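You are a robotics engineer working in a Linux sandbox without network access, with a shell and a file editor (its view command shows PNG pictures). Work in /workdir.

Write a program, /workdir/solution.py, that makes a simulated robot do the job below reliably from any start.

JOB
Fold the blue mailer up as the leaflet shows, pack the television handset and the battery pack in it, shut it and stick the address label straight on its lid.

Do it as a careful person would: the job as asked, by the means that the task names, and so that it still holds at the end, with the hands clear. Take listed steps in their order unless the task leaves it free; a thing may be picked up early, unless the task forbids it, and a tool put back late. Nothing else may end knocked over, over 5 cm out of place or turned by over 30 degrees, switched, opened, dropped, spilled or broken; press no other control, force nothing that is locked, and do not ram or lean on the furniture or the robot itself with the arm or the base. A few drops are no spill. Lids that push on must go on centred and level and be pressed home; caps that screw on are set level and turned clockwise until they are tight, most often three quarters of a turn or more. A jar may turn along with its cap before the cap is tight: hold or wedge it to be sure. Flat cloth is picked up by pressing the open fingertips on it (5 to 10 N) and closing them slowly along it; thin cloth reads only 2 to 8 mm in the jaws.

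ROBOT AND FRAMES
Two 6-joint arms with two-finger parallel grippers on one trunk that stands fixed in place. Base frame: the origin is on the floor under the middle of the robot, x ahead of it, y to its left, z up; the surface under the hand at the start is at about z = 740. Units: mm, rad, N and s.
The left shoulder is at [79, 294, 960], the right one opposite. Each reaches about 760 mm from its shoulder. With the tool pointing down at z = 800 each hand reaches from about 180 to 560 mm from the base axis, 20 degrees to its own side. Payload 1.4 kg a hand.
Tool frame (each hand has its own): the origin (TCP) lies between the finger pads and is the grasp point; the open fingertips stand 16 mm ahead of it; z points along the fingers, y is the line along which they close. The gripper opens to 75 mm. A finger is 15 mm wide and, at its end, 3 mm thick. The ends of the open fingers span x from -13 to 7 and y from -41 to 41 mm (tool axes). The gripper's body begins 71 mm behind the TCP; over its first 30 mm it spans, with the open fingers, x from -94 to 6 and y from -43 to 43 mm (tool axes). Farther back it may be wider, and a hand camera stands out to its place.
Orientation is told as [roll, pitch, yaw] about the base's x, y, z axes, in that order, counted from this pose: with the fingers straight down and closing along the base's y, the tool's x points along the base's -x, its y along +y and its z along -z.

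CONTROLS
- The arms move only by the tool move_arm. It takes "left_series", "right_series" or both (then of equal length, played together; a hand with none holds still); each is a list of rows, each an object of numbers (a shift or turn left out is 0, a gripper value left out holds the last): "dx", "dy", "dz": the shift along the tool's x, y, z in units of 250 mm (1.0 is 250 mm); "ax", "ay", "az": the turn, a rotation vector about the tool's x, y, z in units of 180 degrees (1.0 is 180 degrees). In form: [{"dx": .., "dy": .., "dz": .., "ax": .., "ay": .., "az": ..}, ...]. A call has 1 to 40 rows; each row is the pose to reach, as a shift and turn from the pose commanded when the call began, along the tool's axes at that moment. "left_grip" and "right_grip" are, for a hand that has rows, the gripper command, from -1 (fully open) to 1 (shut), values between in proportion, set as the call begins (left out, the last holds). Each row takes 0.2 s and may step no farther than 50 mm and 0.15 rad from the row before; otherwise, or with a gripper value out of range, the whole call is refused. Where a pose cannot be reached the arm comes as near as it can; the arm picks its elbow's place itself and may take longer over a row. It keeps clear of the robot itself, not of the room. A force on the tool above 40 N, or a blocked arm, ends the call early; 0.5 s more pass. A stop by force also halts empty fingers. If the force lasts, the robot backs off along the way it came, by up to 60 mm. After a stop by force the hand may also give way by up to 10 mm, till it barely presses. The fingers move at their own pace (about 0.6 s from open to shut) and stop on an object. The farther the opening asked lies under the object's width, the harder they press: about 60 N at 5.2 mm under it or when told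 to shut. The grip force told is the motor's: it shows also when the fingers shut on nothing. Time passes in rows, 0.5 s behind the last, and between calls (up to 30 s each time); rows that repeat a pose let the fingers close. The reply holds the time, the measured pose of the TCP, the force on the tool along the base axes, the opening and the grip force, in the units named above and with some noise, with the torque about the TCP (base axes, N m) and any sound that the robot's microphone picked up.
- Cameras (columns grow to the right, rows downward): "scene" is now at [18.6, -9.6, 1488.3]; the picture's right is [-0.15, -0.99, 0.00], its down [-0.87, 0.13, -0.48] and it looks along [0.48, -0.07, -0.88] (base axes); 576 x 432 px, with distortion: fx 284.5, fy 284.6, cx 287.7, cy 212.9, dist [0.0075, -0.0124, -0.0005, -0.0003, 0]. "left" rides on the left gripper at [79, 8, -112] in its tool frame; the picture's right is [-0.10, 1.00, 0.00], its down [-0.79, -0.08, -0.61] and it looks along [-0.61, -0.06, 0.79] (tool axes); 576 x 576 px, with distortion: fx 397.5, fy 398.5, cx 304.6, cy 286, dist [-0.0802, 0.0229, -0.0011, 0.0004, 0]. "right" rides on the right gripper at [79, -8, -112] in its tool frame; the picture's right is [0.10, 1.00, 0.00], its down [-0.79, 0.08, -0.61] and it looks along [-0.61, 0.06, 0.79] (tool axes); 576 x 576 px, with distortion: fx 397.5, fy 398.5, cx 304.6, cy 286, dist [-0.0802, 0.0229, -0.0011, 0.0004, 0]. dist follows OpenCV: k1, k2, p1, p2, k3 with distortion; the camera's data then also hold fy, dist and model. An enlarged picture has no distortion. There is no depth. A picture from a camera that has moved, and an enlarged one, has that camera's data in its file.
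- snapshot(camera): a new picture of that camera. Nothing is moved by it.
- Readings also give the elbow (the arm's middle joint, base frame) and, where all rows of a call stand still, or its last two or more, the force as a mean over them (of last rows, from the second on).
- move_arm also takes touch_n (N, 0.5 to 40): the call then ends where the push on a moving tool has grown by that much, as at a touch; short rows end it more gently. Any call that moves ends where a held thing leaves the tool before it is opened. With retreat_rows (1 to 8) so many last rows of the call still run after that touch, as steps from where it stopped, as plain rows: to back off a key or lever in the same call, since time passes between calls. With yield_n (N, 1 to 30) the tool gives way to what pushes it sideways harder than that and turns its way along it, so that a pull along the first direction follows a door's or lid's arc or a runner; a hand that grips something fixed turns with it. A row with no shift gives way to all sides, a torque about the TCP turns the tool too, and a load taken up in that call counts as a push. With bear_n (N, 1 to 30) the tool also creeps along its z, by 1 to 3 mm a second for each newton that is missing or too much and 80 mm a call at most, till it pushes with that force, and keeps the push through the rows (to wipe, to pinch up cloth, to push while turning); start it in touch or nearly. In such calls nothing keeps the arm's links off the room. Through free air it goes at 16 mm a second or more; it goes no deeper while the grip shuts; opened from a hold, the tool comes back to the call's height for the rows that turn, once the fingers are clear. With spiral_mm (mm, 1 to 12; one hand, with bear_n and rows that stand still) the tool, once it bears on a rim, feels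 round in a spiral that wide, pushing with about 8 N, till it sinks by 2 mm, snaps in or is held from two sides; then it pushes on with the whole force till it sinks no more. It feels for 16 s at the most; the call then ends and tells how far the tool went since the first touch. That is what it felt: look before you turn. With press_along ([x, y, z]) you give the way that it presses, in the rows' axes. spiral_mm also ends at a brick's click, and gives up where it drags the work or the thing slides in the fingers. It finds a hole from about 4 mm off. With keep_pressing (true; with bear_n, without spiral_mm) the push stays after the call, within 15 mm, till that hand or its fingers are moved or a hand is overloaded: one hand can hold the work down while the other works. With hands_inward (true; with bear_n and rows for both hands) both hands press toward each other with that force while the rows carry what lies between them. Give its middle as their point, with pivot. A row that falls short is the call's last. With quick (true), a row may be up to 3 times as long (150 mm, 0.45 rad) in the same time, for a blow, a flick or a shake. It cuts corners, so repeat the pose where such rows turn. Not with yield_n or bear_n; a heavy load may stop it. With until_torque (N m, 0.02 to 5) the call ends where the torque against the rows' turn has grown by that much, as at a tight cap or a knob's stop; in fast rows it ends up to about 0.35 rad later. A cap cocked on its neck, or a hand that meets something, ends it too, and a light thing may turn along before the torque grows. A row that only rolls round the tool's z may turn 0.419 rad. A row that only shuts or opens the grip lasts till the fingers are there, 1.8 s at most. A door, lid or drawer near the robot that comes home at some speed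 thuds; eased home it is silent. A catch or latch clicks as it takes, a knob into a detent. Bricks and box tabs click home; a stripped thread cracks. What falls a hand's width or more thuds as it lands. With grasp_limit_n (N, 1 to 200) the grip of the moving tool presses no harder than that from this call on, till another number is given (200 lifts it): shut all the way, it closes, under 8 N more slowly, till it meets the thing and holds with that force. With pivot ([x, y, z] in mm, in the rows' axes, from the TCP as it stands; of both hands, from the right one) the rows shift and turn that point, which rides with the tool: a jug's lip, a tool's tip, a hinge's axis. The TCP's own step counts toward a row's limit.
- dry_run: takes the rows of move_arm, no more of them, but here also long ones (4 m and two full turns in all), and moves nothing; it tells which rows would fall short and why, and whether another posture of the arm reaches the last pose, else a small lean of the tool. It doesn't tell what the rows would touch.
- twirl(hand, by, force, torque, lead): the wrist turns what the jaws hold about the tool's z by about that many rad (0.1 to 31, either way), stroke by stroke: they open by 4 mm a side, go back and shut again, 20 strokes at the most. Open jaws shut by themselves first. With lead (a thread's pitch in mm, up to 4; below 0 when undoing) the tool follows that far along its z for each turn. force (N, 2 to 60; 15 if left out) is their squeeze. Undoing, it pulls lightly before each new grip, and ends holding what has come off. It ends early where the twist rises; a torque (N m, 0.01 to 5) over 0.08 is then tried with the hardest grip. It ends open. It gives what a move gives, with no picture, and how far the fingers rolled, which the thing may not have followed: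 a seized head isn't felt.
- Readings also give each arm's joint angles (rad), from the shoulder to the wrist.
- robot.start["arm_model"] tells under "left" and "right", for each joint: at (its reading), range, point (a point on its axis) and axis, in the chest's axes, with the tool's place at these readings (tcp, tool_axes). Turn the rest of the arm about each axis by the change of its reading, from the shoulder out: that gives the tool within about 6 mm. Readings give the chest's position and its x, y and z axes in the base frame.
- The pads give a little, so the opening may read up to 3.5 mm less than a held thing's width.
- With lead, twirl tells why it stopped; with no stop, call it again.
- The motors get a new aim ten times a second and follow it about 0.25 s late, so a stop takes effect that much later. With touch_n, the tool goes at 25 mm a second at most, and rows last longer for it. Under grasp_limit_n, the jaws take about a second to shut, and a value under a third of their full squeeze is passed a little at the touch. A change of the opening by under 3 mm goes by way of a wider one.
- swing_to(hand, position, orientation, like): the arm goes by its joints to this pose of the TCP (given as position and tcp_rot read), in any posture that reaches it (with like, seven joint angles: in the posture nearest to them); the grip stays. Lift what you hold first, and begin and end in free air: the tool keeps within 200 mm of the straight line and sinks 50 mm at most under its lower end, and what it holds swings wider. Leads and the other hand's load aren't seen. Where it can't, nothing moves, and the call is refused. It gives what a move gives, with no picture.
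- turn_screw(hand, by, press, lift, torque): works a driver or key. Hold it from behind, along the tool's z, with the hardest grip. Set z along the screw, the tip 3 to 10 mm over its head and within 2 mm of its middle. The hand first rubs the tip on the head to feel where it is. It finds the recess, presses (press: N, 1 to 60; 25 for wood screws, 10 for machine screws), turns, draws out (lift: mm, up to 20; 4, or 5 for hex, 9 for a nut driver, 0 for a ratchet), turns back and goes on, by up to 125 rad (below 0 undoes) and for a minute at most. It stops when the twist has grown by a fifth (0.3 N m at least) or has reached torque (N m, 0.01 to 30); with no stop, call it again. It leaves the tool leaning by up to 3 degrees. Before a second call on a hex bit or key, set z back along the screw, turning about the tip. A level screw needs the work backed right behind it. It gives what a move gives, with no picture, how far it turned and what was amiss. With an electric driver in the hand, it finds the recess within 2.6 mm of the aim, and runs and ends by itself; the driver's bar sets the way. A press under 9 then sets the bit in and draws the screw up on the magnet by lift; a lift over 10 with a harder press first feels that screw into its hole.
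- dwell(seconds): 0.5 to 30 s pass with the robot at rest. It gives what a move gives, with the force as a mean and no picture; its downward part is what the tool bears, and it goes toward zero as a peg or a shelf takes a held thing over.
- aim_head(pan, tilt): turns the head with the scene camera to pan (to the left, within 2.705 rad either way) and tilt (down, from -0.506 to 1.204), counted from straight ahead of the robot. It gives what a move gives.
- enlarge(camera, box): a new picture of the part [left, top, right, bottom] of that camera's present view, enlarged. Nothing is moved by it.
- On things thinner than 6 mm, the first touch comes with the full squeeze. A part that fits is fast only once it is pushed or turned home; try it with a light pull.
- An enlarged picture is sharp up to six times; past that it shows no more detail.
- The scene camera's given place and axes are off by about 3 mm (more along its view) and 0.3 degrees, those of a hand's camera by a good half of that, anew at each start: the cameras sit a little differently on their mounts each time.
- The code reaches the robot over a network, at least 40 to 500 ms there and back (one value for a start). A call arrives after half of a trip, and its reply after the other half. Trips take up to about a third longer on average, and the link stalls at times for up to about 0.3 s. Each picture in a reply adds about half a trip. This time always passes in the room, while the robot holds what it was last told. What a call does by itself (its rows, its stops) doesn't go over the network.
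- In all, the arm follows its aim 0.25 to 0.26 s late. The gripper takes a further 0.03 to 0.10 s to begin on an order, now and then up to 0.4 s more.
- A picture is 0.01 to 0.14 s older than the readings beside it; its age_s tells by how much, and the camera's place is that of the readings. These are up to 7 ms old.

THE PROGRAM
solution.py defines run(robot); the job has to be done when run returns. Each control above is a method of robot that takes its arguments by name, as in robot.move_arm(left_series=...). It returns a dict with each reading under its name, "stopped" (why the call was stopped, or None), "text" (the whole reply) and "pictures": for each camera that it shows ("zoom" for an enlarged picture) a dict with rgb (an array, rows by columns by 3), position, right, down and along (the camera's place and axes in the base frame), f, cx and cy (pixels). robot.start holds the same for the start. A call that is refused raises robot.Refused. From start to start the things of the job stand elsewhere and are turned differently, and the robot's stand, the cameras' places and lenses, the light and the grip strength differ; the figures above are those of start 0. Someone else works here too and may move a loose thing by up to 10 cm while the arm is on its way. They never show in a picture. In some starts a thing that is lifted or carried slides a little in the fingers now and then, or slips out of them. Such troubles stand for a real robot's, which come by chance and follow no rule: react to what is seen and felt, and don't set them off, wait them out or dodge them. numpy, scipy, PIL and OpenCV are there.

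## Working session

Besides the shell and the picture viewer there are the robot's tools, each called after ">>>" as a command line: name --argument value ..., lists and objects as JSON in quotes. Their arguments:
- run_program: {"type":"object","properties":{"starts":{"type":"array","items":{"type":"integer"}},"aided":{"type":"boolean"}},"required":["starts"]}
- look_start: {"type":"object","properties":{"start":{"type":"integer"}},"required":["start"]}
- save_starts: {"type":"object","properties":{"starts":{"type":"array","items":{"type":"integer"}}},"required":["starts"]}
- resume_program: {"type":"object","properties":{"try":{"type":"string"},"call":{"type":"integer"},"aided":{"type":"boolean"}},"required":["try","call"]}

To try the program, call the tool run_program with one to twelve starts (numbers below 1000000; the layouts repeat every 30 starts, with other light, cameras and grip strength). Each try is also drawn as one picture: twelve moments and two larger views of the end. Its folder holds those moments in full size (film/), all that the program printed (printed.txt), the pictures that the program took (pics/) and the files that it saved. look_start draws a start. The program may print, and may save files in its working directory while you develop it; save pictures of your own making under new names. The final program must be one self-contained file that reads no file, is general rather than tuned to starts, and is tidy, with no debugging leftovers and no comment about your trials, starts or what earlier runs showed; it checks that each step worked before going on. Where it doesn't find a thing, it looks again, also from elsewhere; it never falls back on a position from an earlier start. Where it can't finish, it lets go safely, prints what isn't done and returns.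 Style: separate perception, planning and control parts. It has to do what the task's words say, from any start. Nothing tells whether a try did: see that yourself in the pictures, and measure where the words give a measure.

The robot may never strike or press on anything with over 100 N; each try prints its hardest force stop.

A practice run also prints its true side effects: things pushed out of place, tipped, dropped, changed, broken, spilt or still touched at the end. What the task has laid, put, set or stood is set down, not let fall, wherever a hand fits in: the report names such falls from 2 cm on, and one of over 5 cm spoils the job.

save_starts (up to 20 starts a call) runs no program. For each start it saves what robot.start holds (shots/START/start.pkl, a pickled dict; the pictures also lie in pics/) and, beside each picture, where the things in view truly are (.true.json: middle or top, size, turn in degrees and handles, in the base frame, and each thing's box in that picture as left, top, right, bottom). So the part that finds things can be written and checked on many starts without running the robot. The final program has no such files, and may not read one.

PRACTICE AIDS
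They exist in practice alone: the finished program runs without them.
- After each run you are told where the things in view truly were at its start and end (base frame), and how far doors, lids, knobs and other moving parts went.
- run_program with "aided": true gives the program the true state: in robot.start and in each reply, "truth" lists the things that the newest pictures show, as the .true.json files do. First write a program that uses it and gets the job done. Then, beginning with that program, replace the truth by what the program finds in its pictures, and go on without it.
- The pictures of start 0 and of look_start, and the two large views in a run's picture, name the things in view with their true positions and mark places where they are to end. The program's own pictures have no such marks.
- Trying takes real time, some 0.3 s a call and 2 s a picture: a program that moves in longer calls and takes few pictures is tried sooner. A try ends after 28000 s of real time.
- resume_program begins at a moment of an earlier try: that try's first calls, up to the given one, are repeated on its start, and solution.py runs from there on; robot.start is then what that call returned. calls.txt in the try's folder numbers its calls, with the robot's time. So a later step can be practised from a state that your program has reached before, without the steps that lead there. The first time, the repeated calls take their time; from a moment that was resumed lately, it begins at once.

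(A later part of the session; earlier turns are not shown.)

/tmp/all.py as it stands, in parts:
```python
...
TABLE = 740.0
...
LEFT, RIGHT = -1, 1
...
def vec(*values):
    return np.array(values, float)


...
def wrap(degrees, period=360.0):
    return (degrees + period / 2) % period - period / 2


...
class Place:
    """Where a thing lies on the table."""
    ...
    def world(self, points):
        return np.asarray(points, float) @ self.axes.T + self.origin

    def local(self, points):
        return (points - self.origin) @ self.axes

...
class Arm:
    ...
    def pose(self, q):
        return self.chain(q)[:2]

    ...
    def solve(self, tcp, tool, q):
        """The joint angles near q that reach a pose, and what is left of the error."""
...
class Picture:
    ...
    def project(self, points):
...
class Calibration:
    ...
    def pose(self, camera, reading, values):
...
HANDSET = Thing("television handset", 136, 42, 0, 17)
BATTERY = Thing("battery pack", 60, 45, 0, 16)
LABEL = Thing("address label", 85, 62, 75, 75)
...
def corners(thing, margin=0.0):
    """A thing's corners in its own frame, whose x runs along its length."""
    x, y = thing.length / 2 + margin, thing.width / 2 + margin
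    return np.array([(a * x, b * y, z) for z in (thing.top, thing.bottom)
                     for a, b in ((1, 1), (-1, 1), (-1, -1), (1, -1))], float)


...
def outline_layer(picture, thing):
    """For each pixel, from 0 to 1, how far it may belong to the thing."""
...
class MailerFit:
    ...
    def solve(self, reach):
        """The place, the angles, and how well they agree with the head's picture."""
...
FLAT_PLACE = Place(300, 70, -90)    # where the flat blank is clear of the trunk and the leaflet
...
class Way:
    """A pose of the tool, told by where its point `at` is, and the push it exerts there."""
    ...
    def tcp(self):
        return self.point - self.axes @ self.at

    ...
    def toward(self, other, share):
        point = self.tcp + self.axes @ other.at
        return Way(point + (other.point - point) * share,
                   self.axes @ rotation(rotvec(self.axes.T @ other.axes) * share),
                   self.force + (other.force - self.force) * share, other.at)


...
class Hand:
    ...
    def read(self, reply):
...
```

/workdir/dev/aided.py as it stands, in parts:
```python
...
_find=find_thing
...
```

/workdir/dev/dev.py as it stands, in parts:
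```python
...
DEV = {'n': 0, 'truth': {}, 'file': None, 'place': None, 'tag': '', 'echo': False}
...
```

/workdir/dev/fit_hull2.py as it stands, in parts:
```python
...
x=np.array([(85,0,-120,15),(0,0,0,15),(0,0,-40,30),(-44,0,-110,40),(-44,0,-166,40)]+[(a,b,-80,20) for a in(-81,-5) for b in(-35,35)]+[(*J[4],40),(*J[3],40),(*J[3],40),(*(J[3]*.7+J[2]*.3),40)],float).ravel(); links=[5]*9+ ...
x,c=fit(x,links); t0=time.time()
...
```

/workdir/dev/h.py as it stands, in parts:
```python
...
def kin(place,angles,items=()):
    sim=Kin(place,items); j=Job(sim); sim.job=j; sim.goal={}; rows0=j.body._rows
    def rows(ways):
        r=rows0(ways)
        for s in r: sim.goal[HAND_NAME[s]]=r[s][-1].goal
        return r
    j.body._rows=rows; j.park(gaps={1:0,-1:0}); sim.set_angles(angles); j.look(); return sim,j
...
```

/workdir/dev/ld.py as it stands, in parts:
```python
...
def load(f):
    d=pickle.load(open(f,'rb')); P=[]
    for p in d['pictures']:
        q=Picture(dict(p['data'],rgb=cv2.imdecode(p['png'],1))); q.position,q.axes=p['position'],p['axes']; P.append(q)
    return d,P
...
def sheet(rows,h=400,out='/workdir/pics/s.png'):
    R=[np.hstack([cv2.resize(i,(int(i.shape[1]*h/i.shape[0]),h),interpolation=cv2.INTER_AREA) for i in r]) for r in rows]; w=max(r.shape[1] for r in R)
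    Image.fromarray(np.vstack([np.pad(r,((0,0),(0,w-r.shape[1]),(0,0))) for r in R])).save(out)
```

```bash
cd /workdir && cat > /tmp/t2.py <<'EOF'
exec(open('/workdir/dev/ld.py').read())
import sys
pat=sys.argv[1] if len(sys.argv)>1 else '/workdir/runs/08[3-9]_*/thing_*.pkl'
only=sys.argv[2] if len(sys.argv)>2 else 'near'
bad=[];errs=[]
for f in sorted(glob.glob(pat)):
    d=pickle.load(open(f,'rb'))
    if (only=='near')!=bool(d['near']): continue
    d,P=load(f); p=P[0]; th=[t for t in (HANDSET,BATTERY,LABEL) if t.name==d['thing']][0]
    near=d['near'] and Place(**d['near']); got=_find(p,th,near); t=d['truth'].get(th.name)
    h=round(d['hands'][-1 if th is not LABEL else 1][0][0][2]-TABLE)
    tp=None
    if t:
        tp=Place(t['centre'][0],t['centre'][1],t['yaw']-90*(th is LABEL))
        if d.get('frames'):
            T_,E_=Place(*d['frames'][:3]),Place(*d['frames'][3:]); tp=Place(*E_.world(T_.local(tp.origin))[:2],tp.yaw+E_.yaw-T_.yaw)
    e=got and tp and vec(got.x-tp.x,got.y-tp.y,wrap(got.yaw-tp.yaw,180))
    en=got and near and vec(got.x-near.x,got.y-near.y,wrap(got.yaw-near.yaw,180))
    flag=got is None or (e is not None and (np.abs(e[:2]).max()>16 or abs(e[2])>7))
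    if flag or len(sys.argv)>3: print(f[14:],th.name[:4],'h',h,'err',e,'vs near',en,'stale' if t and t['n']<d['n'] else '')
    if flag: bad.append(f)
    errs.append(flag)
print(sum(errs),'of',len(errs)); pickle.dump(bad,open('/tmp/bad.pkl','wb'))
EOF
python3 /tmp/t2.py '/workdir/runs/08[3-9]_*/thing_*.pkl' near v
```

```text
083_start11/thing_0021.pkl tele h 131 err [-6.  -5.2  0. ] vs near [1.2 1.8 0.5] 
083_start11/thing_0023.pkl tele h 59 err None vs near None 
083_start17/thing_0021.pkl batt h 133 err [19.5 -5.5  0.2] vs near [ 7.5 -1.  -0.5] 
083_start17/thing_0023.pkl batt h 58 err [21.5 -6.5 -1. ] vs near [ 2.  -1.  -1.2] 
083_start18/thing_0021.pkl tele h 131 err [-1.8  7.8  1.5] vs near [0.8 9.  0.8] 
083_start18/thing_0023.pkl tele h 59 err [-2.  10.5  1.2] vs near [-0.2  2.8 -0.2] 
083_start18/thing_0030.pkl batt h 133 err [1.  0.5 0.5] vs near [ 2.  -0.8  0. ] 
083_start18/thing_0032.pkl batt h 61 err [-0.2  0.   0. ] vs near [-1.2 -0.5 -0.5] 
083_start2/thing_0021.pkl batt h 138 err [ 7.5 -3.2  0. ] vs near [3.5 0.5 0.5] 
083_start2/thing_0023.pkl batt h 61 err [ 9. -4.  0.] vs near [ 1.5 -0.8  0. ] 
083_start4/thing_0021.pkl tele h 131 err [-8.  2. -1.] vs near [-1.8  5.  -1. ] 
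083_start4/thing_0023.pkl tele h 57 err [-8.   1.5 -0.2] vs near [ 0.  -0.5  0.8] 
083_start4/thing_0030.pkl batt h 132 err [-6.  -1.8 -0.8] vs near [-1.   1.2 -0.8] 
083_start4/thing_0032.pkl batt h 60 err [-6.5  0.  -4.5] vs near [-0.5  1.8 -3.8] 
083_start7/thing_0021.pkl tele h 130 err [ 4.   0.  -0.5] vs near [2.  2.  0.5] 
083_start7/thing_0023.pkl tele h 61 err [ 3.5  1.8 -3.8] vs near [-0.5  1.8 -3.2] 
083_start7/thing_0030.pkl batt h 132 err [ 4. -2.  0.] vs near [ 0.  -1.5  0.2] 
083_start7/thing_0032.pkl batt h 57 err [ 2.  -1.2 -1.2] vs near [-2.   0.8 -1.2] 
084_start0/thing_0021.pkl tele h 131 err [10.2 -0.2  0. ] vs near [3.5 1.2 0. ] 
084_start0/thing_0023.pkl tele h 59 err [10.8 -1.2  0. ] vs near [ 0.5 -1.   0. ] 
084_start0/thing_0320.pkl tele h 129 err None vs near None 
084_start0/thing_0332.pkl tele h 129 err None vs near None 
084_start0/thing_0344.pkl tele h 129 err None vs near None 
084_start0/thing_0356.pkl tele h 127 err None vs near None 
084_start0/thing_0368.pkl tele h 127 err [-1.8  2.7 -0.4] vs near [ 8.2  5.8 -1.8] 
084_start0/thing_0370.pkl tele h 57 err [-8.8  3.9 -1.7] vs near [-7.   1.2 -1.2] 
084_start0/thing_0385.pkl batt h 136 err [ 5.3 -2.4 -0.2] vs near [ 7.5 -1.   0.5] 
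084_start0/thing_0387.pkl batt h 46 err None vs near None 
084_start0/thing_0409.pkl batt h 140 err [ 5.3 -2.4 -0.2] vs near [ 7.5 -1.   0.5] 
084_start0/thing_0411.pkl batt h 50 err None vs near None 
084_start0/thing_0433.pkl batt h 142 err [ 5.3 -2.4 -0.4] vs near [ 7.8 -1.5  0.8] 
084_start0/thing_0435.pkl batt h 48 err None vs near None 
084_start0/thing_0457.pkl batt h 137 err [ 5.8 -2.6 -0.2] vs near [ 8.2 -1.5  0.5] 
084_start0/thing_0459.pkl batt h 71 err [-5.5 -2.6 -0.2] vs near [-11.2   0.    0. ] 
084_start1/thing_0021.pkl tele h 128 err [-10.5   6.8  -0.8] vs near [-4.   3.8 -1.8] 
084_start1/thing_0023.pkl tele h 56 err [-10.8   7.2  -3.5] vs near [-0.2  0.5 -2.8] 
084_start1/thing_0030.pkl batt h 132 err [-8.8  6.5 -1.8] vs near [-3.   3.8 -1.5] 
084_start1/thing_0032.pkl batt h 59 err [-8.5  8.  -1.8] vs near [0.2 1.5 0. ] 
084_start11/thing_0021.pkl tele h 132 err [-6.5 -5.8 -0.5] vs near [1.5 1.2 0. ] 
084_start11/thing_0023.pkl tele h 59 err [-7.  -6.5 -1. ] vs near [-0.5 -0.8 -0.5] 
084_start11/thing_0030.pkl batt h 134 err [-2.8 -8.2 -0.8] vs near [ 4.  -1.5 -0.2] 
084_start11/thing_0032.pkl batt h 59 err [-3. -7. -5.] vs near [-0.2  1.2 -4.2] 
084_start11/thing_0380.pkl tele h 128 err [-3.8  2.5 -1.6] vs near [-1.2  5.2 -2. ] 
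084_start11/thing_0382.pkl tele h 59 err [-2.8  3.8 -2.1] vs near [ 1.   1.2 -0.5] 
084_start11/thing_0397.pkl batt h 130 err [-1.1  5.   0.4] vs near [-0.5  8.   0.5] 
084_start11/thing_0399.pkl batt h 60 err [  1.9   8.5 -74.6] vs near [  3.    3.5 -75. ] 
084_start11/thing_0415.pkl batt h 132 err [-0.7  5.5  0.4] vs near [-0.5  8.8  0.5] 
084_start11/thing_0417.pkl batt h 60 err [  3.8   9.  -82.6] vs near [  4.5   3.5 -83. ] 
084_start11/thing_0433.pkl batt h 131 err [-1.7  6.   0.4] vs near [-1.2  8.5  0.8] 
084_start11/thing_0435.pkl batt h 59 err [-1.7  6.7 79.9] vs near [ 0.   0.8 79.5] 
084_start11/thing_0451.pkl batt h 131 err [-1.8  5.7  0.2] vs near [-1.   8.8  1.2] 
084_start11/thing_0453.pkl batt h 60 err [  3.5   8.7 -85.1] vs near [  5.2   3.  -85.2] 
084_start11/thing_0469.pkl batt h 132 err [-1.1  4.2  0.4] vs near [-0.8  7.8  1.5] 
084_start11/thing_0471.pkl batt h 60 err [ 1.7  5.9 83.4] vs near [ 2.8  1.8 83. ] 
084_start17/thing_0021.pkl batt h 132 err [19.  -6.5  0.5] vs near [ 7.8 -2.2  0. ] 
084_start17/thing_0023.pkl batt h 59 err [21.2 -6.2 -0.5] vs near [ 2.2  0.2 -1. ] 
084_start2/thing_0021.pkl batt h 138 err [ 7.2 -3.2 -0.2] vs near [ 3.2  0.2 -0.2] 
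084_start2/thing_0023.pkl batt h 65 err [ 8. -4.  0.] vs near [ 0.8 -0.8  0.2] 
084_start2/thing_0353.pkl tele h 132 err [-0.1  4.   0.2] vs near [2.8 7.  0.8] 
084_start2/thing_0355.pkl tele h 59 err [ 0.9  3.5 -0.3] vs near [ 1.  -0.5 -0.5] 
084_start2/thing_0370.pkl batt h 134 err [-1.7  7.4 -0.3] vs near [-0.8  9.5 -0.2] 
084_start2/thing_0372.pkl batt h 61 err [-0.2  8.9 -0.8] vs near [ 1.5  1.5 -0.5] 
084_start2/thing_0544.pkl addr h 165 err [ 3.2 -0.6 -0.1] vs near [ 4.  -2.  -0.5] 
084_start3/thing_0021.pkl tele h 129 err [-5.8  5.8  0. ] vs near [-0.8  4.2  0.5] 
084_start3/thing_0023.pkl tele h 58 err [-5.   5.8  0.2] vs near [0.8 0.  0.2] 
084_start3/thing_0030.pkl batt h 132 err [-5.8  3.5 -0.2] vs near [-2.  2.  0.] 
084_start3/thing_0032.pkl batt h 57 err [-4.   5.5 -5.5] vs near [ 1.8  2.  -5.2] 
084_start3/thing_0393.pkl tele h 131 err [-4.2  3.6 -1. ] vs near [-1.2  5.2 -1.8] 
084_start3/thing_0395.pkl tele h 59 err [-2.7  5.3 -1.8] vs near [ 1.5  1.8 -0.8] 
084_start3/thing_0410.pkl batt h 131 err [-3.5  6.5 -0. ] vs near [-1.5  8.  -0.2] 
084_start3/thing_0412.pkl batt h 58 err [ -3.   12.2 -87. ] vs near [  0.5   5.8 -87. ] 
084_start3/thing_0428.pkl batt h 130 err [-3.2  6.7  0.5] vs near [-1.   8.   0.2] 
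084_start3/thing_0430.pkl batt h 61 err [ -0.5  10.2 -74. ] vs near [  2.8   3.5 -74.5] 
084_start3/thing_0446.pkl batt h 134 err [-2.9  7.   0.2] vs near [-0.8  8.   0.8] 
084_start3/thing_0448.pkl batt h 60 err [ 0.8 13.2 88.2] vs near [ 3.8  6.2 88. ] 
084_start3/thing_0464.pkl batt h 135 err [-3.9  8.2 -0. ] vs near [-1.5  9.  -0.8] 
084_start3/thing_0466.pkl batt h 60 err [-1.   9.3 -0. ] vs near [-58. -28.   1.] 
084_start3/thing_0468.pkl batt h 135 err [-3.   4.3 -0. ] vs near [-2. -5.  0.] 
084_start3/thing_0470.pkl batt h 58 err [-2.7 10.5 89.7] vs near [ 0.2  6.2 89.8] 
084_start3/thing_0486.pkl batt h 131 err [-3.   5.8  0.2] vs near [-1.5  7.   0.2] 
084_start3/thing_0488.pkl batt h 63 err [ -1.   11.3 -81.5] vs near [  2.    5.5 -81.8] 
084_start4/thing_0021.pkl tele h 132 err [-7.5  1.8 -1. ] vs near [-1.5  4.8 -0.8] 
084_start4/thing_0023.pkl tele h 58 err [-7.8  1.5 -0.2] vs near [-0.2 -0.2  0.8] 
084_start4/thing_0030.pkl batt h 133 err [-5.8 -2.  -0.8] vs near [-1.5  1.5 -1.2] 
084_start4/thing_0032.pkl batt h 60 err [-6.  -0.2 -4.8] vs near [-0.2  1.8 -4. ] 
084_start4/thing_0378.pkl tele h 129 err [-1.7  2.8 -0.7] vs near [-1.   6.  -1.5] 
084_start4/thing_0380.pkl tele h 58 err [-0.7  4.3 -1.7] vs near [ 1.   1.5 -1. ] 
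084_start4/thing_0395.pkl batt h 131 err [2.5 4.8 0.8] vs near [1.  8.2 1.5] 
084_start4/thing_0397.pkl batt h 60 err [  6.    9.6 -80.2] vs near [  3.5   4.8 -81. ] 
084_start4/thing_0413.pkl batt h 131 err [2.1 5.8 0.8] vs near [1. 9. 1.] 
084_start4/thing_0415.pkl batt h 59 err [  6.6  10.3 -85.4] vs near [  4.5   4.5 -86.2] 
084_start4/thing_0431.pkl batt h 133 err [1.9 5.8 0.6] vs near [1.5 9.5 0.8] 
084_start4/thing_0433.pkl batt h 59 err [  7.1  10.1 -87.4] vs near [  5.2   4.2 -88. ] 
084_start4/thing_0449.pkl batt h 131 err [2.1 5.9 0.3] vs near [0.5 9.2 1.5] 
084_start4/thing_0451.pkl batt h 60 err [ 5.9  6.1 86.3] vs near [ 3.8  0.2 86. ] 
084_start4/thing_0467.pkl batt h 132 err [1.2 6.1 0.8] vs near [0.5 9.5 1.8] 
084_start4/thing_0469.pkl batt h 62 err [ 0.7  6.4 79.3] vs near [-0.5  0.2 78.5] 
084_start5/thing_0021.pkl tele h 135 err [ -5.2 -14.8  -0.8] vs near [-4.2 -8.5 -0.2] 
084_start5/thing_0023.pkl tele h 47 err [-33.  -28.8  -2. ] vs near [-27.8 -14.   -1.2] 
084_start5/thing_0025.pkl tele h 134 err [ 30.8 -21.5  -0.5] vs near [63.8  7.2  1.5] 
084_start5/thing_0033.pkl tele h 124 err [-27.2 -19.2  -0.5] vs near [-26.5 -13.8   0. ] 
084_start5/thing_0035.pkl tele h 58 err [ 13.  -17.8  -1. ] vs near [40.2  1.5 -0.5] 
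084_start5/thing_0037.pkl tele h 134 err [ 11.8 -18.   -0.8] vs near [-1.2 -0.2  0.2] 
084_start5/thing_0039.pkl tele h 67 err [ 12.2 -19.   -1. ] vs near [ 0.5 -1.  -0.2] 
084_start5/thing_0046.pkl batt h 127 err [  5.5 -11.2  -1. ] vs near [ 3.8 -6.8  0.5] 
084_start5/thing_0048.pkl batt h 57 err [  6.8 -11.8  -2. ] vs near [ 1.2 -0.5 -1. ] 
084_start6/thing_0021.pkl tele h 130 err [-4.   3.   0.8] vs near [-0.8  8.8  0.5] 
084_start6/thing_0023.pkl tele h 59 err [-2.8  5.   0.8] vs near [1.2 2.  0. ] 
084_start6/thing_0315.pkl tele h 129 err [0.1 4.4 0. ] vs near [ 2.5  8.  -1. ] 
084_start6/thing_0317.pkl tele h 56 err [ 2.9  5.9 -1.2] vs near [ 2.8  1.5 -1.2] 
084_start6/thing_0332.pkl tele h 130 err [-1.5  2.7 -0.2] vs near [ 1.5  4.  -0.2] 
084_start6/thing_0334.pkl tele h 60 err [-0.   3.2 -3. ] vs near [ 1.5  0.5 -2.8] 
084_start6/thing_0349.pkl batt h 133 err [-0.2  5.1 -0.7] vs near [ 0.8  6.8 -0.2] 
084_start6/thing_0351.pkl batt h 57 err None vs near None 
084_start8/thing_0021.pkl batt h 138 err [  9.5 -23.   -1. ] vs near [ 9.5 -8.   0. ] 
084_start8/thing_0023.pkl batt h 66 err [ 11. -24.  -1.] vs near [ 1.5 -1.   0. ] 
084_start8/thing_0324.pkl tele h 129 err [-1.4  2.4 -1. ] vs near [ 1.5  4.  -1.2] 
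084_start8/thing_0326.pkl tele h 59 err [-0.4  3.1 -0.8] vs near [1.  0.8 0.2] 
084_start8/thing_0341.pkl batt h 134 err [-0.6  3.1 -0. ] vs near [1.5 4.  0.5] 
084_start8/thing_0343.pkl batt h 60 err [  2.4   7.9 -70. ] vs near [  3.    4.8 -70. ] 
084_start8/thing_0359.pkl batt h 131 err [-0.9  4.1  0.5] vs near [1.5 4.8 0. ] 
084_start8/thing_0361.pkl batt h 62 err [-3.4  6.1 77.5] vs near [-2.5  2.  77. ] 
084_start8/thing_0377.pkl batt h 133 err [0.3 4.6 0.5] vs near [1.8 4.8 0. ] 
084_start8/thing_0379.pkl batt h 59 err [  3.3   7.6 -77. ] vs near [  3.    3.  -77.5] 
084_start8/thing_0395.pkl batt h 133 err [-0.9  4.   0.2] vs near [1.8 4.5 0.2] 
084_start8/thing_0397.pkl batt h 59 err [-2.9  7.5 86.2] vs near [-2.   3.5 86. ] 
084_start8/thing_0413.pkl batt h 132 err [ 0.3  4.2 -0. ] vs near [2.  4.5 0.2] 
084_start8/thing_0415.pkl batt h 59 err [  4.5   8.9 -84. ] vs near [  4.2   4.8 -84. ] 
41 of 128
```

```bash
cd /workdir && cat > /tmp/t3.py <<'EOF'
exec(open('/workdir/dev/ld.py').read())
import sys
rows=[[]]
for a in sys.argv[1:]:
    d,P=load('/workdir/runs/'+a.replace(':','/thing_')+'.pkl'); p=P[0]; th=[t for t in (HANDSET,BATTERY,LABEL) if t.name==d['thing']][0]
    im=np.clip(p.rgb,0,255).astype(np.uint8).copy()
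    DEV['v']=1; near=d['near'] and Place(**d['near']); print(a); got=_find(p,th,near)
    for pl,c in ((near,(255,255,0)),(got,(255,0,255))):
        if pl: cv2.polylines(im,[np.round(p.project(pl.world(corners(th)[:4]))).astype(np.int32)],True,c,1,cv2.LINE_AA)
    if len(rows[-1])==4: rows.append([])
    L=outline_layer(p,th)
    rows[-1]+=[im,np.dstack([np.uint8(L*255)]*3)]
sheet(rows,380)
EOF
python3 /tmp/t3.py 084_start0:0320 084_start0:0387 083_start11:0023 084_start5:0023 084_start6:0351 084_start5:0025
```

```text
084_start0:0320
   cand television handset [332. 376.   0.] True 0.88 0.42 True
   cand television handset [428. 240. 160.] True 0.96 0.43 False
   cand television handset [444. 452.  10.] True 0.97 0.5 False
   cand television handset [240. 264.  90.] True 0.9 0.62 False
   cand television handset [280. 376.   0.] True 0.88 0.42 True
084_start0:0387
   cand battery pack [728. 336.  40.] True 0.94 0.4 False
   cand battery pack [664. 156. 100.] True 0.99 0.56 False
   cand battery pack [612. 228.  20.] False 0.72 0.03 True
083_start11:0023
   cand television handset [416. 112.   0.] True 0.98 0.46 False
   cand television handset [384. 300.  60.] True 0.96 0.45 False
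   cand television handset [252. 188.  10.] False 0.96 0.44 True
   cand television handset [296. 216.  40.] True 0.85 0.46 False
084_start5:0023
   cand television handset [516. 120.  40.] True 0.87 0.03 True
084_start6:0351
   cand battery pack [528. 416.  80.] True 0.95 0.42 True
   cand battery pack [596. 308. 110.] True 0.98 0.5 False
   cand battery pack [432. 336.  50.] True 0.95 0.42 False
084_start5:0025
   cand television handset [576. 132.  50.] True 0.98 0.4 True
```

View /workdir/pics/s.png

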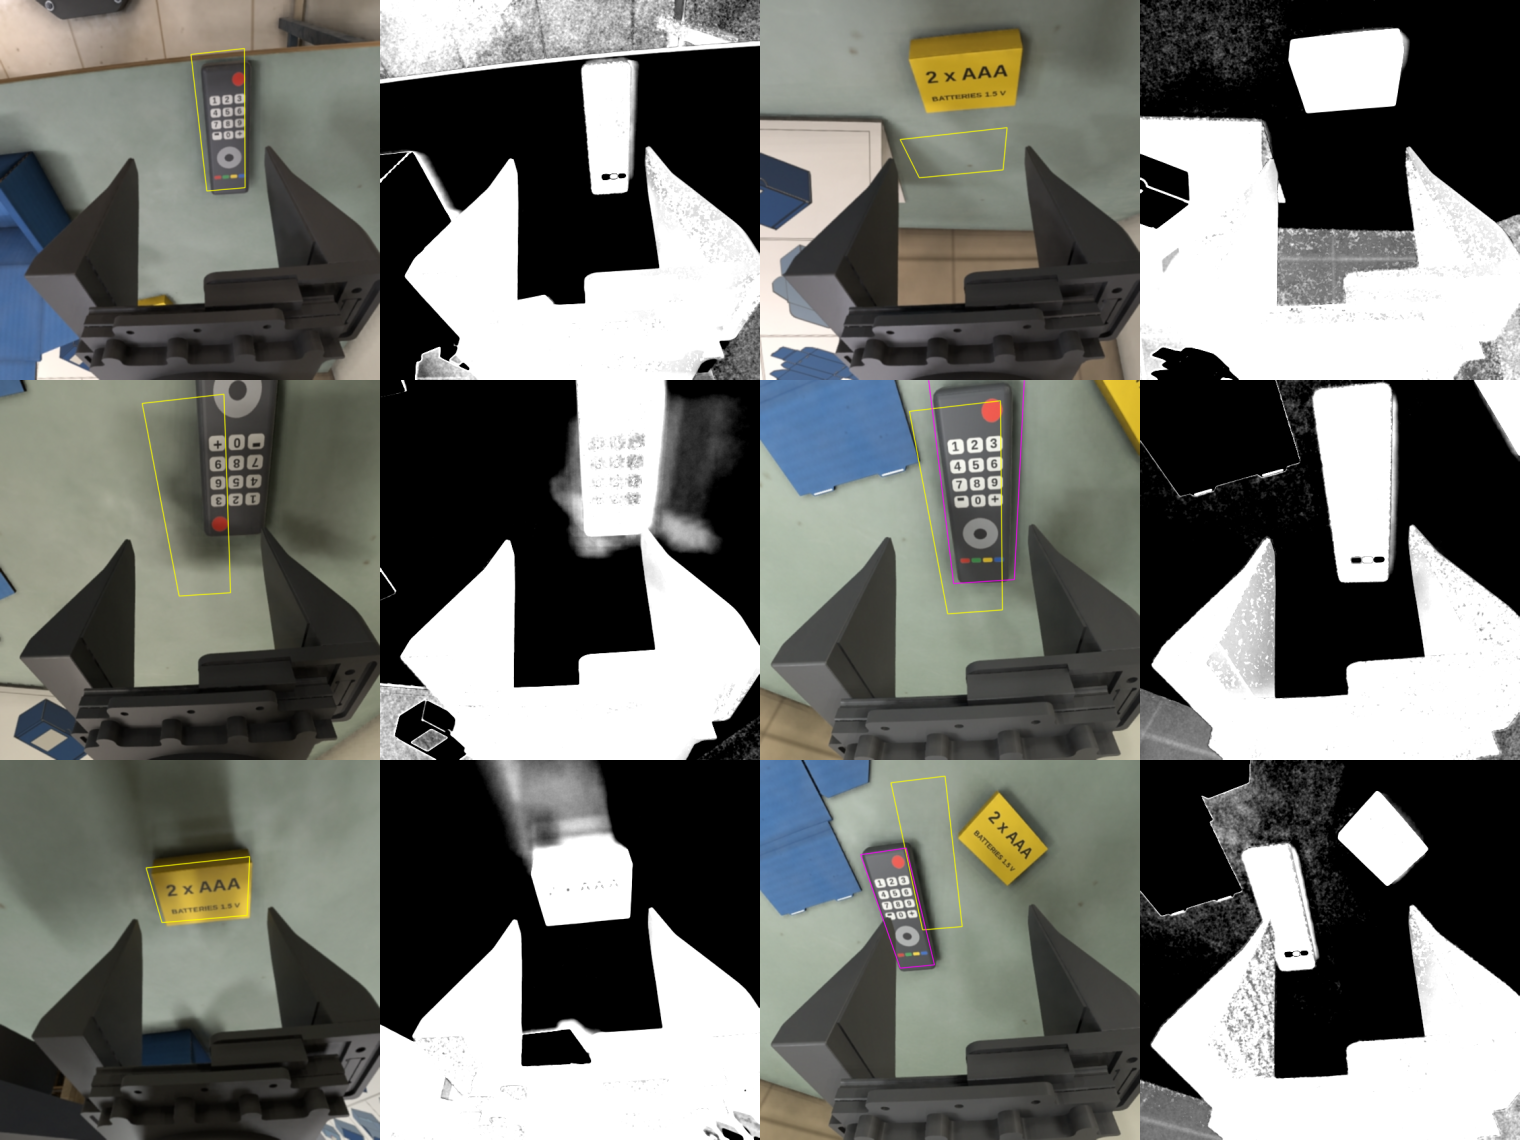

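```bash
cd /workdir && grep -n -A14 "pack the battery" runs/084_start0/log.txt | cut -c1-200 | head -70; sed -n 1,40p runs/084_start5/log.txt | cut -c1-200; cat > /tmp/t4.py <<'EOF'
exec(open('/workdir/dev/ld.py').read())
for a in ('084_start0:0385','084_start0:0387','084_start0:0411','084_start0:0459','084_start5:0021','084_start5:0023','084_start5:0025','084_start5:0033','084_start5:0035','083_start11:0023'):
    d,P=load('/workdir/runs/'+a.replace(':','/thing_')+'.pkl'); (tcp,ax),g=d['hands'][-1]
    t=d['truth'][d['thing']]
    print(a,tcp,ax[:,2].round(2),P[0].position,d['pictures'][0]['data'].get('age_s'),'near',d['near'],'truth',t['centre'],t['n'],d['n'])
EOF
python3 /tmp/t4.py
```

```text
223:--- pack the battery pack (call 381)
224-   found battery pack  (array([656. , 232.2, 106. ]), array([-2.2, -1.4, -0.7]))
225-   found battery pack near (array([663.5, 231.2, 106.5]), array([ 5.3, -2.4, -0.2]))
226-   found battery pack near None
227-!!! setback the battery pack is no longer where it was
228-[388] insist<recover t=831 |r[230 -44 130] P[ 0.4 -0.1  0.3] g14 |l[-169  261   22] P[-0. -1.  3.] g75
229-[389] insist<recover t=832 |l[-166  273   44] P[-0.3 -0.1 -3.2] g75
230-[390] insist<recover t=835 |l[-165  234  113] P[ 0.2 -1.7  4. ] g75 box(377,65,-86,t0) L=-28
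231-   NEAR {'left joint': (0, 0)}
232-## (384,65,-87) 0.99 T=9 Ri=186!179(t79) Lw=3 Rfe=96!89 Lbe=106!89
233-   inside [np.float64(0.08), np.float64(0.0)]
234-    television handset [12. 19. 12.] 3 0
235-=== checkpoint 395 at call 395
236---- slide the tray (call 395)
237-[399] slide_tray<bring_tray t=852 |r[92  6 37] P[ 0.3  0.  -1.8] g9 box(395,72,-88,t0) Rfe=90 Rbe=90 Ri=102
--
240:--- pack the battery pack (call 405)
241-   found battery pack  (array([656. , 232.2, 106. ]), array([-2.2, -1.4, -0.7]))
242-   found battery pack near (array([663.5, 231.2, 106.5]), array([ 5.3, -2.4, -0.2]))
243-   found battery pack near None
244-!!! setback the battery pack is no longer where it was
245-[412] insist<recover t=871 |r[230 -40 128] P[ 0.4 -0.1  0.3] g14 |l[-156  255   27] P[ 0.  -0.2  1.9] g75 box(393,71,-88,t0) L=-32 Rfe=89 Rbe=89 Rt=78 Ri=101
246-[413] insist<recover t=872 |l[-155  255   24] P[-0.2 -2.   2.1] g75 L=-31
247-[414] insist<recover t=875 |l[-151  240  135] P[ 0.2  0.5 -1.6] g75 box(375,71,-78,t0) L=-26
248-## (383,70,-79) 0.99 Lbe=84
249-   inside [np.float64(0.04), np.float64(0.0)]
250-    television handset [12. 18. 12.] 3 0
251-=== checkpoint 419 at call 419
252---- slide the tray (call 419)
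253-[423] slide_tray<bring_tray t=891 |r[92 -5 37] P[ 0.6  0.5 -1.8] g9 box(395,77,-88,t1) L=-27 Rfe=90 Rbe=90 Ri=103
254-## (403,75,-88) 0.98 Rfe=96!89 Lbe=102!89
--
256:--- pack the battery pack (call 429)
257-   found battery pack  (array([655.8, 232.8, 105.5]), array([-2.5, -0.9, -1.2]))
258-   found battery pack near (array([663.5, 231.2, 106.2]), array([ 5.3, -2.4, -0.4]))
259-   found battery pack near None
260-!!! setback the battery pack is no longer where it was
261-[436] insist<recover t=910 |r[234 -40 128] P[ 0.2 -0.1  0.2] g14 |l[-149  259   29] P[ 0.  -0.2  1.8] g75 box(393,75,-88,t0) L=-32 Rfe=89 Rbe=89 Rt=77 Ri=102
262-[437] insist<recover t=911 |l[-145  267   41] P[-0.3 -0.9 -1.4] g75
263-[438] insist<recover t=914 |l[-140  247  150] P[-0.2  1.  -4.3] g75 box(377,75,-79,t0) L=-26
264-## (385,75,-80) 0.99 Lbe=102!89
265-   inside [np.float64(0.03), np.float64(0.0)]
266-    television handset [12. 18. 12.] 2 0
267-=== checkpoint 443 at call 443
268---- slide the tray (call 443)
269-[447] slide_tray<bring_tray t=931 |r[97 -4 38] P[ 0.4  0.3 -2.1] g9 box(397,76,-88,t0) L=-27 Rfe=90 Rbe=90 Ri=104
270-## (406,74,-89) 0.98 Li=182(t81) Lbe=100!89
--
272:--- pack the battery pack (call 453)
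273-   found battery pack  (array([655.8, 232.5, 106. ]), array([-2.5, -1.1, -0.7]))
274-   found battery pack near (array([664. , 231. , 106.5]), array([ 5.8, -2.6, -0.2]))
275-   found battery pack near (array([652.8, 231. , 106.5]), array([-5.5, -2.6, -0.2]))
276-!!! setback the left hand does not reach [647. 229. 767.]
277-[460] insist<recover t=950 |r[234 -39 128] P[-0.1 -0.  -0.1] g14 |l[-152  260   46] P[ 0.3  2.6 -0.8] g75 box(397,76,-89,t0) Rfe=89 Rbe=89 Rt=76 Ri=103
278-[461] insist<recover t=951 |l[-155  237    6] P[0.6 1.6 5.1] g75
279-!!! setback the left hand does not reach [634. 238. 795.]
280-[462] insist<recover t=953 |r[234 -36 129] P[-0.1  0.1 -0.2] g28 |l[-152  256   42] P[ 0.2  1.6 -0.6] g75
281-[463] insist<recover t=954 |l[-155  242   14] P[0.5 1.8 2.8] g75
282-!!! setback the left hand does not reach [631. 238. 791.]
283-[464] insist<recover t=956 |r[235 -35 130] P[-0.4  0.  -0.3] g42 |l[-155  242   16] P[0.5 1.5 2.8] g75
284-[465] insist<recover t=958 |l[-156  233    5] P[0.3 1.7 0.5] g75
285-!!! setback the left hand does not reach [618. 240. 767.]
286-[466] insist<recover t=959 |r[235 -34 130] P[-0.6  0.5 -0.4] g56 |l[-156  237    6] P[0.2 0.2 1.4] g75
Tue Dec 22 14:14:33 2026
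[1] prepare<prepare t=1 |r[ 346 -187  201] P[-0.   0.  -0.1] g75 |l[287 428 199] P[ 0.  -0.   0.1] g75 box(468,-110,-124,t0)
calibration {0: 1, 1: 3, -1: 3} [-1.6  0.7 -0.3  2.  -2.4 -2.1  1.9 -0.8  0.8 -3.7  1.3  2. ] [ 0.   0.6  2.1 -0.7 -0.1  4.1  0.3  0.8  2.9  0.   0.1 -0.  -1.3 -0.5 -0.4 -0.   0.   0.3] rms [0.6 0.6 0
   found television handset  (array([546. , 142.8, 225.5]), array([-1. , -6.2, -0.5]))
   found battery pack  (array([435.8, 168.5, 265.5]), array([ 1.8, -4.5, -1.5]))
   NEAR {'left joint': (7, 8)}
   found television handset near (array([541.8, 134.2, 225.2]), array([ -5.2, -14.8,  -0.8]))
   found television handset near (array([514. , 120.2, 224. ]), array([-33. , -28.8,  -2. ]))
   NEAR {'left joint': (0, 0)}
   found television handset near (array([577.8, 127.5, 225.5]), array([ 30.8, -21.5,  -0.5]))
!!! setback the left hand does not reach [504. 146. 855.]
[26] insist<recover t=24 |r[303 -67 245] P[-0.2 -0.1 -0.1] g14 |l[-223 -129  118] P[-0.2  0.5 -0.5] g75
[27] insist<recover t=26 |l[-222 -131  123] P[-0.1  1.  -1.7] g75
   NEAR {'left joint': (6, 8)}
   found television handset  (array([546.2, 143.5, 225.5]), array([-0.8, -5.5, -0.5]))
   found battery pack  (array([435.8, 168.5, 265.5]), array([ 1.8, -4.5, -1.5]))
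   found television handset near (array([519.8, 129.8, 225.5]), array([-27.2, -19.2,  -0.5]))
   found television handset near (array([560. , 131.2, 225. ]), array([ 13. , -17.8,  -1. ]))
   found television handset near (array([558.8, 131. , 225.2]), array([ 11.8, -18. ,  -0.8]))
   found television handset near (array([559.2, 130. , 225. ]), array([ 12.2, -19. ,  -1. ]))
   found battery pack near (array([439.5, 161.8, 266. ]), array([  5.5, -11.2,  -1. ]))
   found battery pack near (array([440.8, 161.2, 265. ]), array([  6.8, -11.8,  -2. ]))
[60] slide<square_up t=78 |r[ 164 -108    4] P[ -4.   -9.8 -11.2] g0 |l[ -66 -253    3] P[-9.7  4.5  4.8] g0
      > stopped in row 21 (left hand): the force on the tool passed its limit at 40 N (the readings are from after the stop); the commanded pose is now the measured one box(357,-64,-116,t0)
!!! setback stopped in row 21 (left hand): the force on the tool passed its limit at 40 N (the readings are from after the stop); the commanded pose is now the measured one
[61] insist<recover t=80 |r[ 167 -112    5] P[ 0.   0.5 -0.9] g14
[62] insist<recover t=82 |r[179 -89 129] P[ 0.2 -0.3  2.4] g14 box(358,-64,-116,t0)
[63] insist<recover t=84 |l[ -68 -250    3] P[ 0.3 -0.  -0.9] g14
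[64] insist<recover t=86 |l[ -92 -260  130] P[ 0.3 -0.2  0.3] g14
[71] slide<square_up t=103 |r[  9 -24   3] P[-1.9 -4.6 -9. ] g0 |l[-205 -183    2] P[ -0.5  -5.1 -10.8] g0 box(318,48,-98,t0)
[72] slide<square_up t=104 |r[  6 -28   2] P[-2.1 -4.2 -9.4] g0 |l[-203 -193    2] P[  0.4  -5.2 -12.1] g0 box(313,51,-96,t0)
[73] slide<square_up t=105 box(312,52,-96,t0)
[74] slide<square_up t=106 |l[-200 -200    2] P[  1.6  -5.4 -11.6] g0 box(309,53,-95,t0)
[82] slide<square_up t=122 |r[125   6   3] P[ -4.8   2.5 -10.4] g0 |l[-149  -15    3] P[ -3.5   1.5 -12.2] g0 box(307,61,-93,t0)
[83] slide<square_up t=124 |r[121   8   3] P[ -5.1   2.3 -10.2] g0 |l[-152  -15    3] P[ -3.4   0.3 -11.3] g0 box(308,64,-93,t0)
[84] slide<square_up t=125 |r[119   8   3] P[ -5.6   2.3 -11.1] g0 |l[-154  -18    2] P[-3.  -1.1 -8.7] g0 box(308,65,-93,t0)
[85] slide<square_up t=126 |r[115  10   3] P[ -5.6   2.3 -11.1] g0 |l[-157  -22    2] P[-2.2 -2.3 -6.9] g0 box(308,69,-92,t0)
[86] slide<square_up t=127 |l[-157  -26    2] P[-1.4 -3.4 -4.9] g0 box(307,70,-91,t0)
calibration {0: 1, 1: 4, -1: 4} [-2.5  0.9 -0.1  1.9 -2.2 -2.3  2.3 -0.2  0.7 -4.2  1.3  1.8] [ 0.1  0.3  2.4 -0.5  1.5  7.   1.5  0.8  1.4  0.1  0.5  0.  -0.4  0.5  1.1 -0.6  0.2  0.2] rms [0.8 0.6 0
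bias [ 3.2 -6.5 -2.1]
084_start0:0385 [620.1 237.4 876. ] [ 0.5  0.1 -0.9] [499.4 210.2 938.5] 0.038 near {'x': np.float64(656.0), 'y': np.float64(232.25), 'yaw': np.float64(106.0)} truth [649.0, 237.0, 748.0] 385 385
084_start0:0387 [647.2 230.2 786.2] [ 0.4  0.1 -0.9] [528.6 201.6 848.6] 0.031 near {'x': np.float64(663.5), 'y': np.float64(231.25), 'yaw': np.float64(106.5)} truth [649.0, 237.0, 748.0] 387 387
084_start0:0411 [647.9 230.2 790.4] [ 0.4  0.1 -0.9] [529.2 201.4 851.7] 0.041 near {'x': np.float64(663.5), 'y': np.float64(231.25), 'yaw': np.float64(106.5)} truth [649.0, 237.0, 748.0] 411 411
084_start0:0459 [661.7 227.6 811.1] [ 0.5  0.1 -0.9] [539.8 198.7 868.8] 0.028 near {'x': np.float64(664.0), 'y': np.float64(231.0), 'yaw': np.float64(106.5)} truth [649.0, 237.0, 748.0] 459 459
084_start5:0021 [517.1 160.7 875. ] [-0. -0. -1.] [458.2 108.3 990.1] 0.023 near {'x': np.float64(546.0), 'y': np.float64(142.75), 'yaw': np.float64(225.5)} truth [547.0, 149.0, 749.0] 21 21
084_start5:0023 [542.7 133.4 786.9] [-0. -0. -1.] [482.4  81.  895.5] 0.034 near {'x': np.float64(541.75), 'y': np.float64(134.25), 'yaw': np.float64(225.25)} truth [547.0, 149.0, 749.0] 23 23
084_start5:0025 [493.8 139.5 873.5] [ 0. -0. -1.] [429.4  89.2 988. ] 0.041 near {'x': np.float64(514.0), 'y': np.float64(120.25), 'yaw': np.float64(224.0)} truth [547.0, 149.0, 749.0] 25 25
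084_start5:0033 [519.3 159.9 864. ] [-0.  0. -1.] [462.6 106.6 978.2] 0.036 near {'x': np.float64(546.25), 'y': np.float64(143.5), 'yaw': np.float64(225.5)} truth [547.0, 149.0, 749.0] 33 33
084_start5:0035 [514.7 132.9 797.8] [-0.  0. -1.] [454.5  79.8 910.6] 0.047 near {'x': np.float64(519.75), 'y': np.float64(129.75), 'yaw': np.float64(225.5)} truth [547.0, 149.0, 749.0] 35 35
083_start11:0023 [302.8 173.9 799.5] [ 0. -0. -1.] [223.6 161.3 911.7] 0.026 near {'x': np.float64(302.0), 'y': np.float64(171.75), 'yaw': np.float64(195.0)} truth [244.0, 193.0, 749.0] 23 23
```

```bash
cd /workdir && cat > /tmp/t5.py <<'EOF'
exec(open('/workdir/dev/ld.py').read())
sim,j=kin(FLAT_PLACE,{}); h=j.hands[LEFT]; print(np.degrees(h.arm.low),np.degrees(h.arm.high)); print(h.arm.points)
out=[]
for f in sorted(glob.glob('/workdir/runs/08[34]_*/thing_*.pkl')):
    d=pickle.load(open(f,'rb'))
    if not d['near'] or d['thing']==LABEL.name: continue
    (tcp,ax),g=d['hands'][-1]
    w=Way(tcp,ax,at=np.zeros(3)); q=h.arm.home; st=Way(*h.arm.pose(q),at=np.zeros(3))
    for s in (.3,.6,1): x=st.toward(w,s); q,e=h.arm.solve(x.tcp,x.axes,q)
    out.append((np.degrees(q[2]),f[14:-4],np.degrees(q).round(),round(e,1),tcp.round()))
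for o in sorted(out,key=lambda o:-o[0])[:26]: print(*o[1:])
EOF
python3 /tmp/t5.py; sed -n 383,392p runs/084_start0/calls.txt | cut -c1-220;  sed -n 18,40p runs/084_start5/calls.txt | cut -c1-200
```

```text
[-148.  -88.    2.  -88.    2. -118.] [173. 118. 175.  88. 178. 118.]
[[  60.   300.   919.1]
 [  74.5  286.2  960. ]
 [ 128.4  234.9 1213.3]
 [ 309.5   62.8 1248.3]
 [ 338.1   35.7 1174.2]
 [ 309.6   63.1 1139. ]]
084_start3/thing_0023 [ -6.  16. 132.  32.  90.  68.] 0.0 [320. 284. 798.]
084_start1/thing_0023 [ 19.  17. 131.  32.  90. -12.] 0.0 [285. 232. 796.]
084_start3/thing_0021 [-10.   2. 129.  50.  90.  63.] 0.0 [294. 300. 869.]
084_start1/thing_0021 [ 14.   5. 126.  50.  90. -15.] 0.0 [275. 255. 868.]
084_start6/thing_0023 [ -5.  20. 126.  34.  90. -79.] 0.0 [345. 370. 799.]
084_start4/thing_0023 [ 45.  20. 126.  34.  90. -11.] 0.0 [245. 124. 798.]
083_start4/thing_0023 [ 45.  21. 126.  34.  90. -11.] 0.0 [244. 125. 797.]
084_start6/thing_0021 [ -1.   5. 126.  50.  90. -76.] 0.0 [315. 348. 870.]
083_start11/thing_0023 [ 22.  21. 123.  35.  90.  37.] 0.0 [303. 174. 799.]
084_start11/thing_0023 [ 22.  22. 123.  35.  90.  37.] 0.0 [303. 172. 799.]
083_start4/thing_0021 [ 41.   8. 122.  51.  90. -14.] 0.0 [247. 151. 871.]
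084_start4/thing_0021 [ 41.   8. 122.  50.  90. -14.] 0.0 [247. 149. 872.]
084_start0/thing_0356 [-11.   9. 121.  50.  90. -11.] 0.0 [297. 354. 867.]
084_start0/thing_0332 [-10.   9. 121.  51.  90. -11.] 0.0 [296. 351. 869.]
084_start11/thing_0021 [ 18.   8. 121.  50.  90.  33.] 0.0 [292. 201. 872.]
084_start0/thing_0368 [-11.  10. 121.  50.  90. -10.] 0.0 [298. 356. 867.]
084_start0/thing_0344 [-11.   9. 121.  51.  90. -11.] 0.0 [297. 353. 869.]
084_start0/thing_0320 [-11.  10. 121.  51.  90. -10.] 0.0 [298. 354. 869.]
083_start11/thing_0021 [ 18.   9. 120.  50.  90.  32.] 0.0 [293. 201. 871.]
083_start7/thing_0032 [ 34.  25. 119.  37.  90.  30.] 0.0 [285. 122. 797.]
084_start3/thing_0395 [-14.  25. 118.  36.  90. -14.] 0.0 [335. 378. 799.]
084_start11/thing_0380 [-12.  12. 118.  51.  90. -10.] 0.0 [307. 360. 868.]
084_start3/thing_0393 [-11.  11. 118.  51.  90. -10.] 0.0 [308. 357. 871.]
084_start4/thing_0378 [-11.  12. 118.  51.  90. -11.] 0.0 [310. 358. 869.]
084_start6/thing_0315 [-11.  12. 118.  51.  90. -11.] 0.0 [310. 357. 869.]
084_start0/thing_0370 [-13.  26. 118.  37.  90. -14.] 0.0 [337. 376. 797.]
383 824.1 s enlarge
384 827.3 s move_arm
385 827.5 s snapshot
386 829.0 s move_arm
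387 829.2 s snapshot
388 831.0 s move_arm
389 832.5 s move_arm
390 834.8 s move_arm
391 837.6 s move_arm
392 837.7 s enlarge
18 16.8 s move_arm
19 16.9 s enlarge
20 19.5 s move_arm
21 19.6 s snapshot
22 21.0 s move_arm
23 21.1 s snapshot
24 22.7 s move_arm
25 22.8 s snapshot
26 24.4 s move_arm
27 25.8 s move_arm
28 28.3 s move_arm
29 28.4 s enlarge
30 29.5 s move_arm
31 29.6 s enlarge
32 32.4 s move_arm
33 32.5 s snapshot
34 33.9 s move_arm
35 34.0 s snapshot
36 35.5 s move_arm
37 35.7 s snapshot
38 37.2 s move_arm
39 37.4 s snapshot
40 39.1 s move_arm
```

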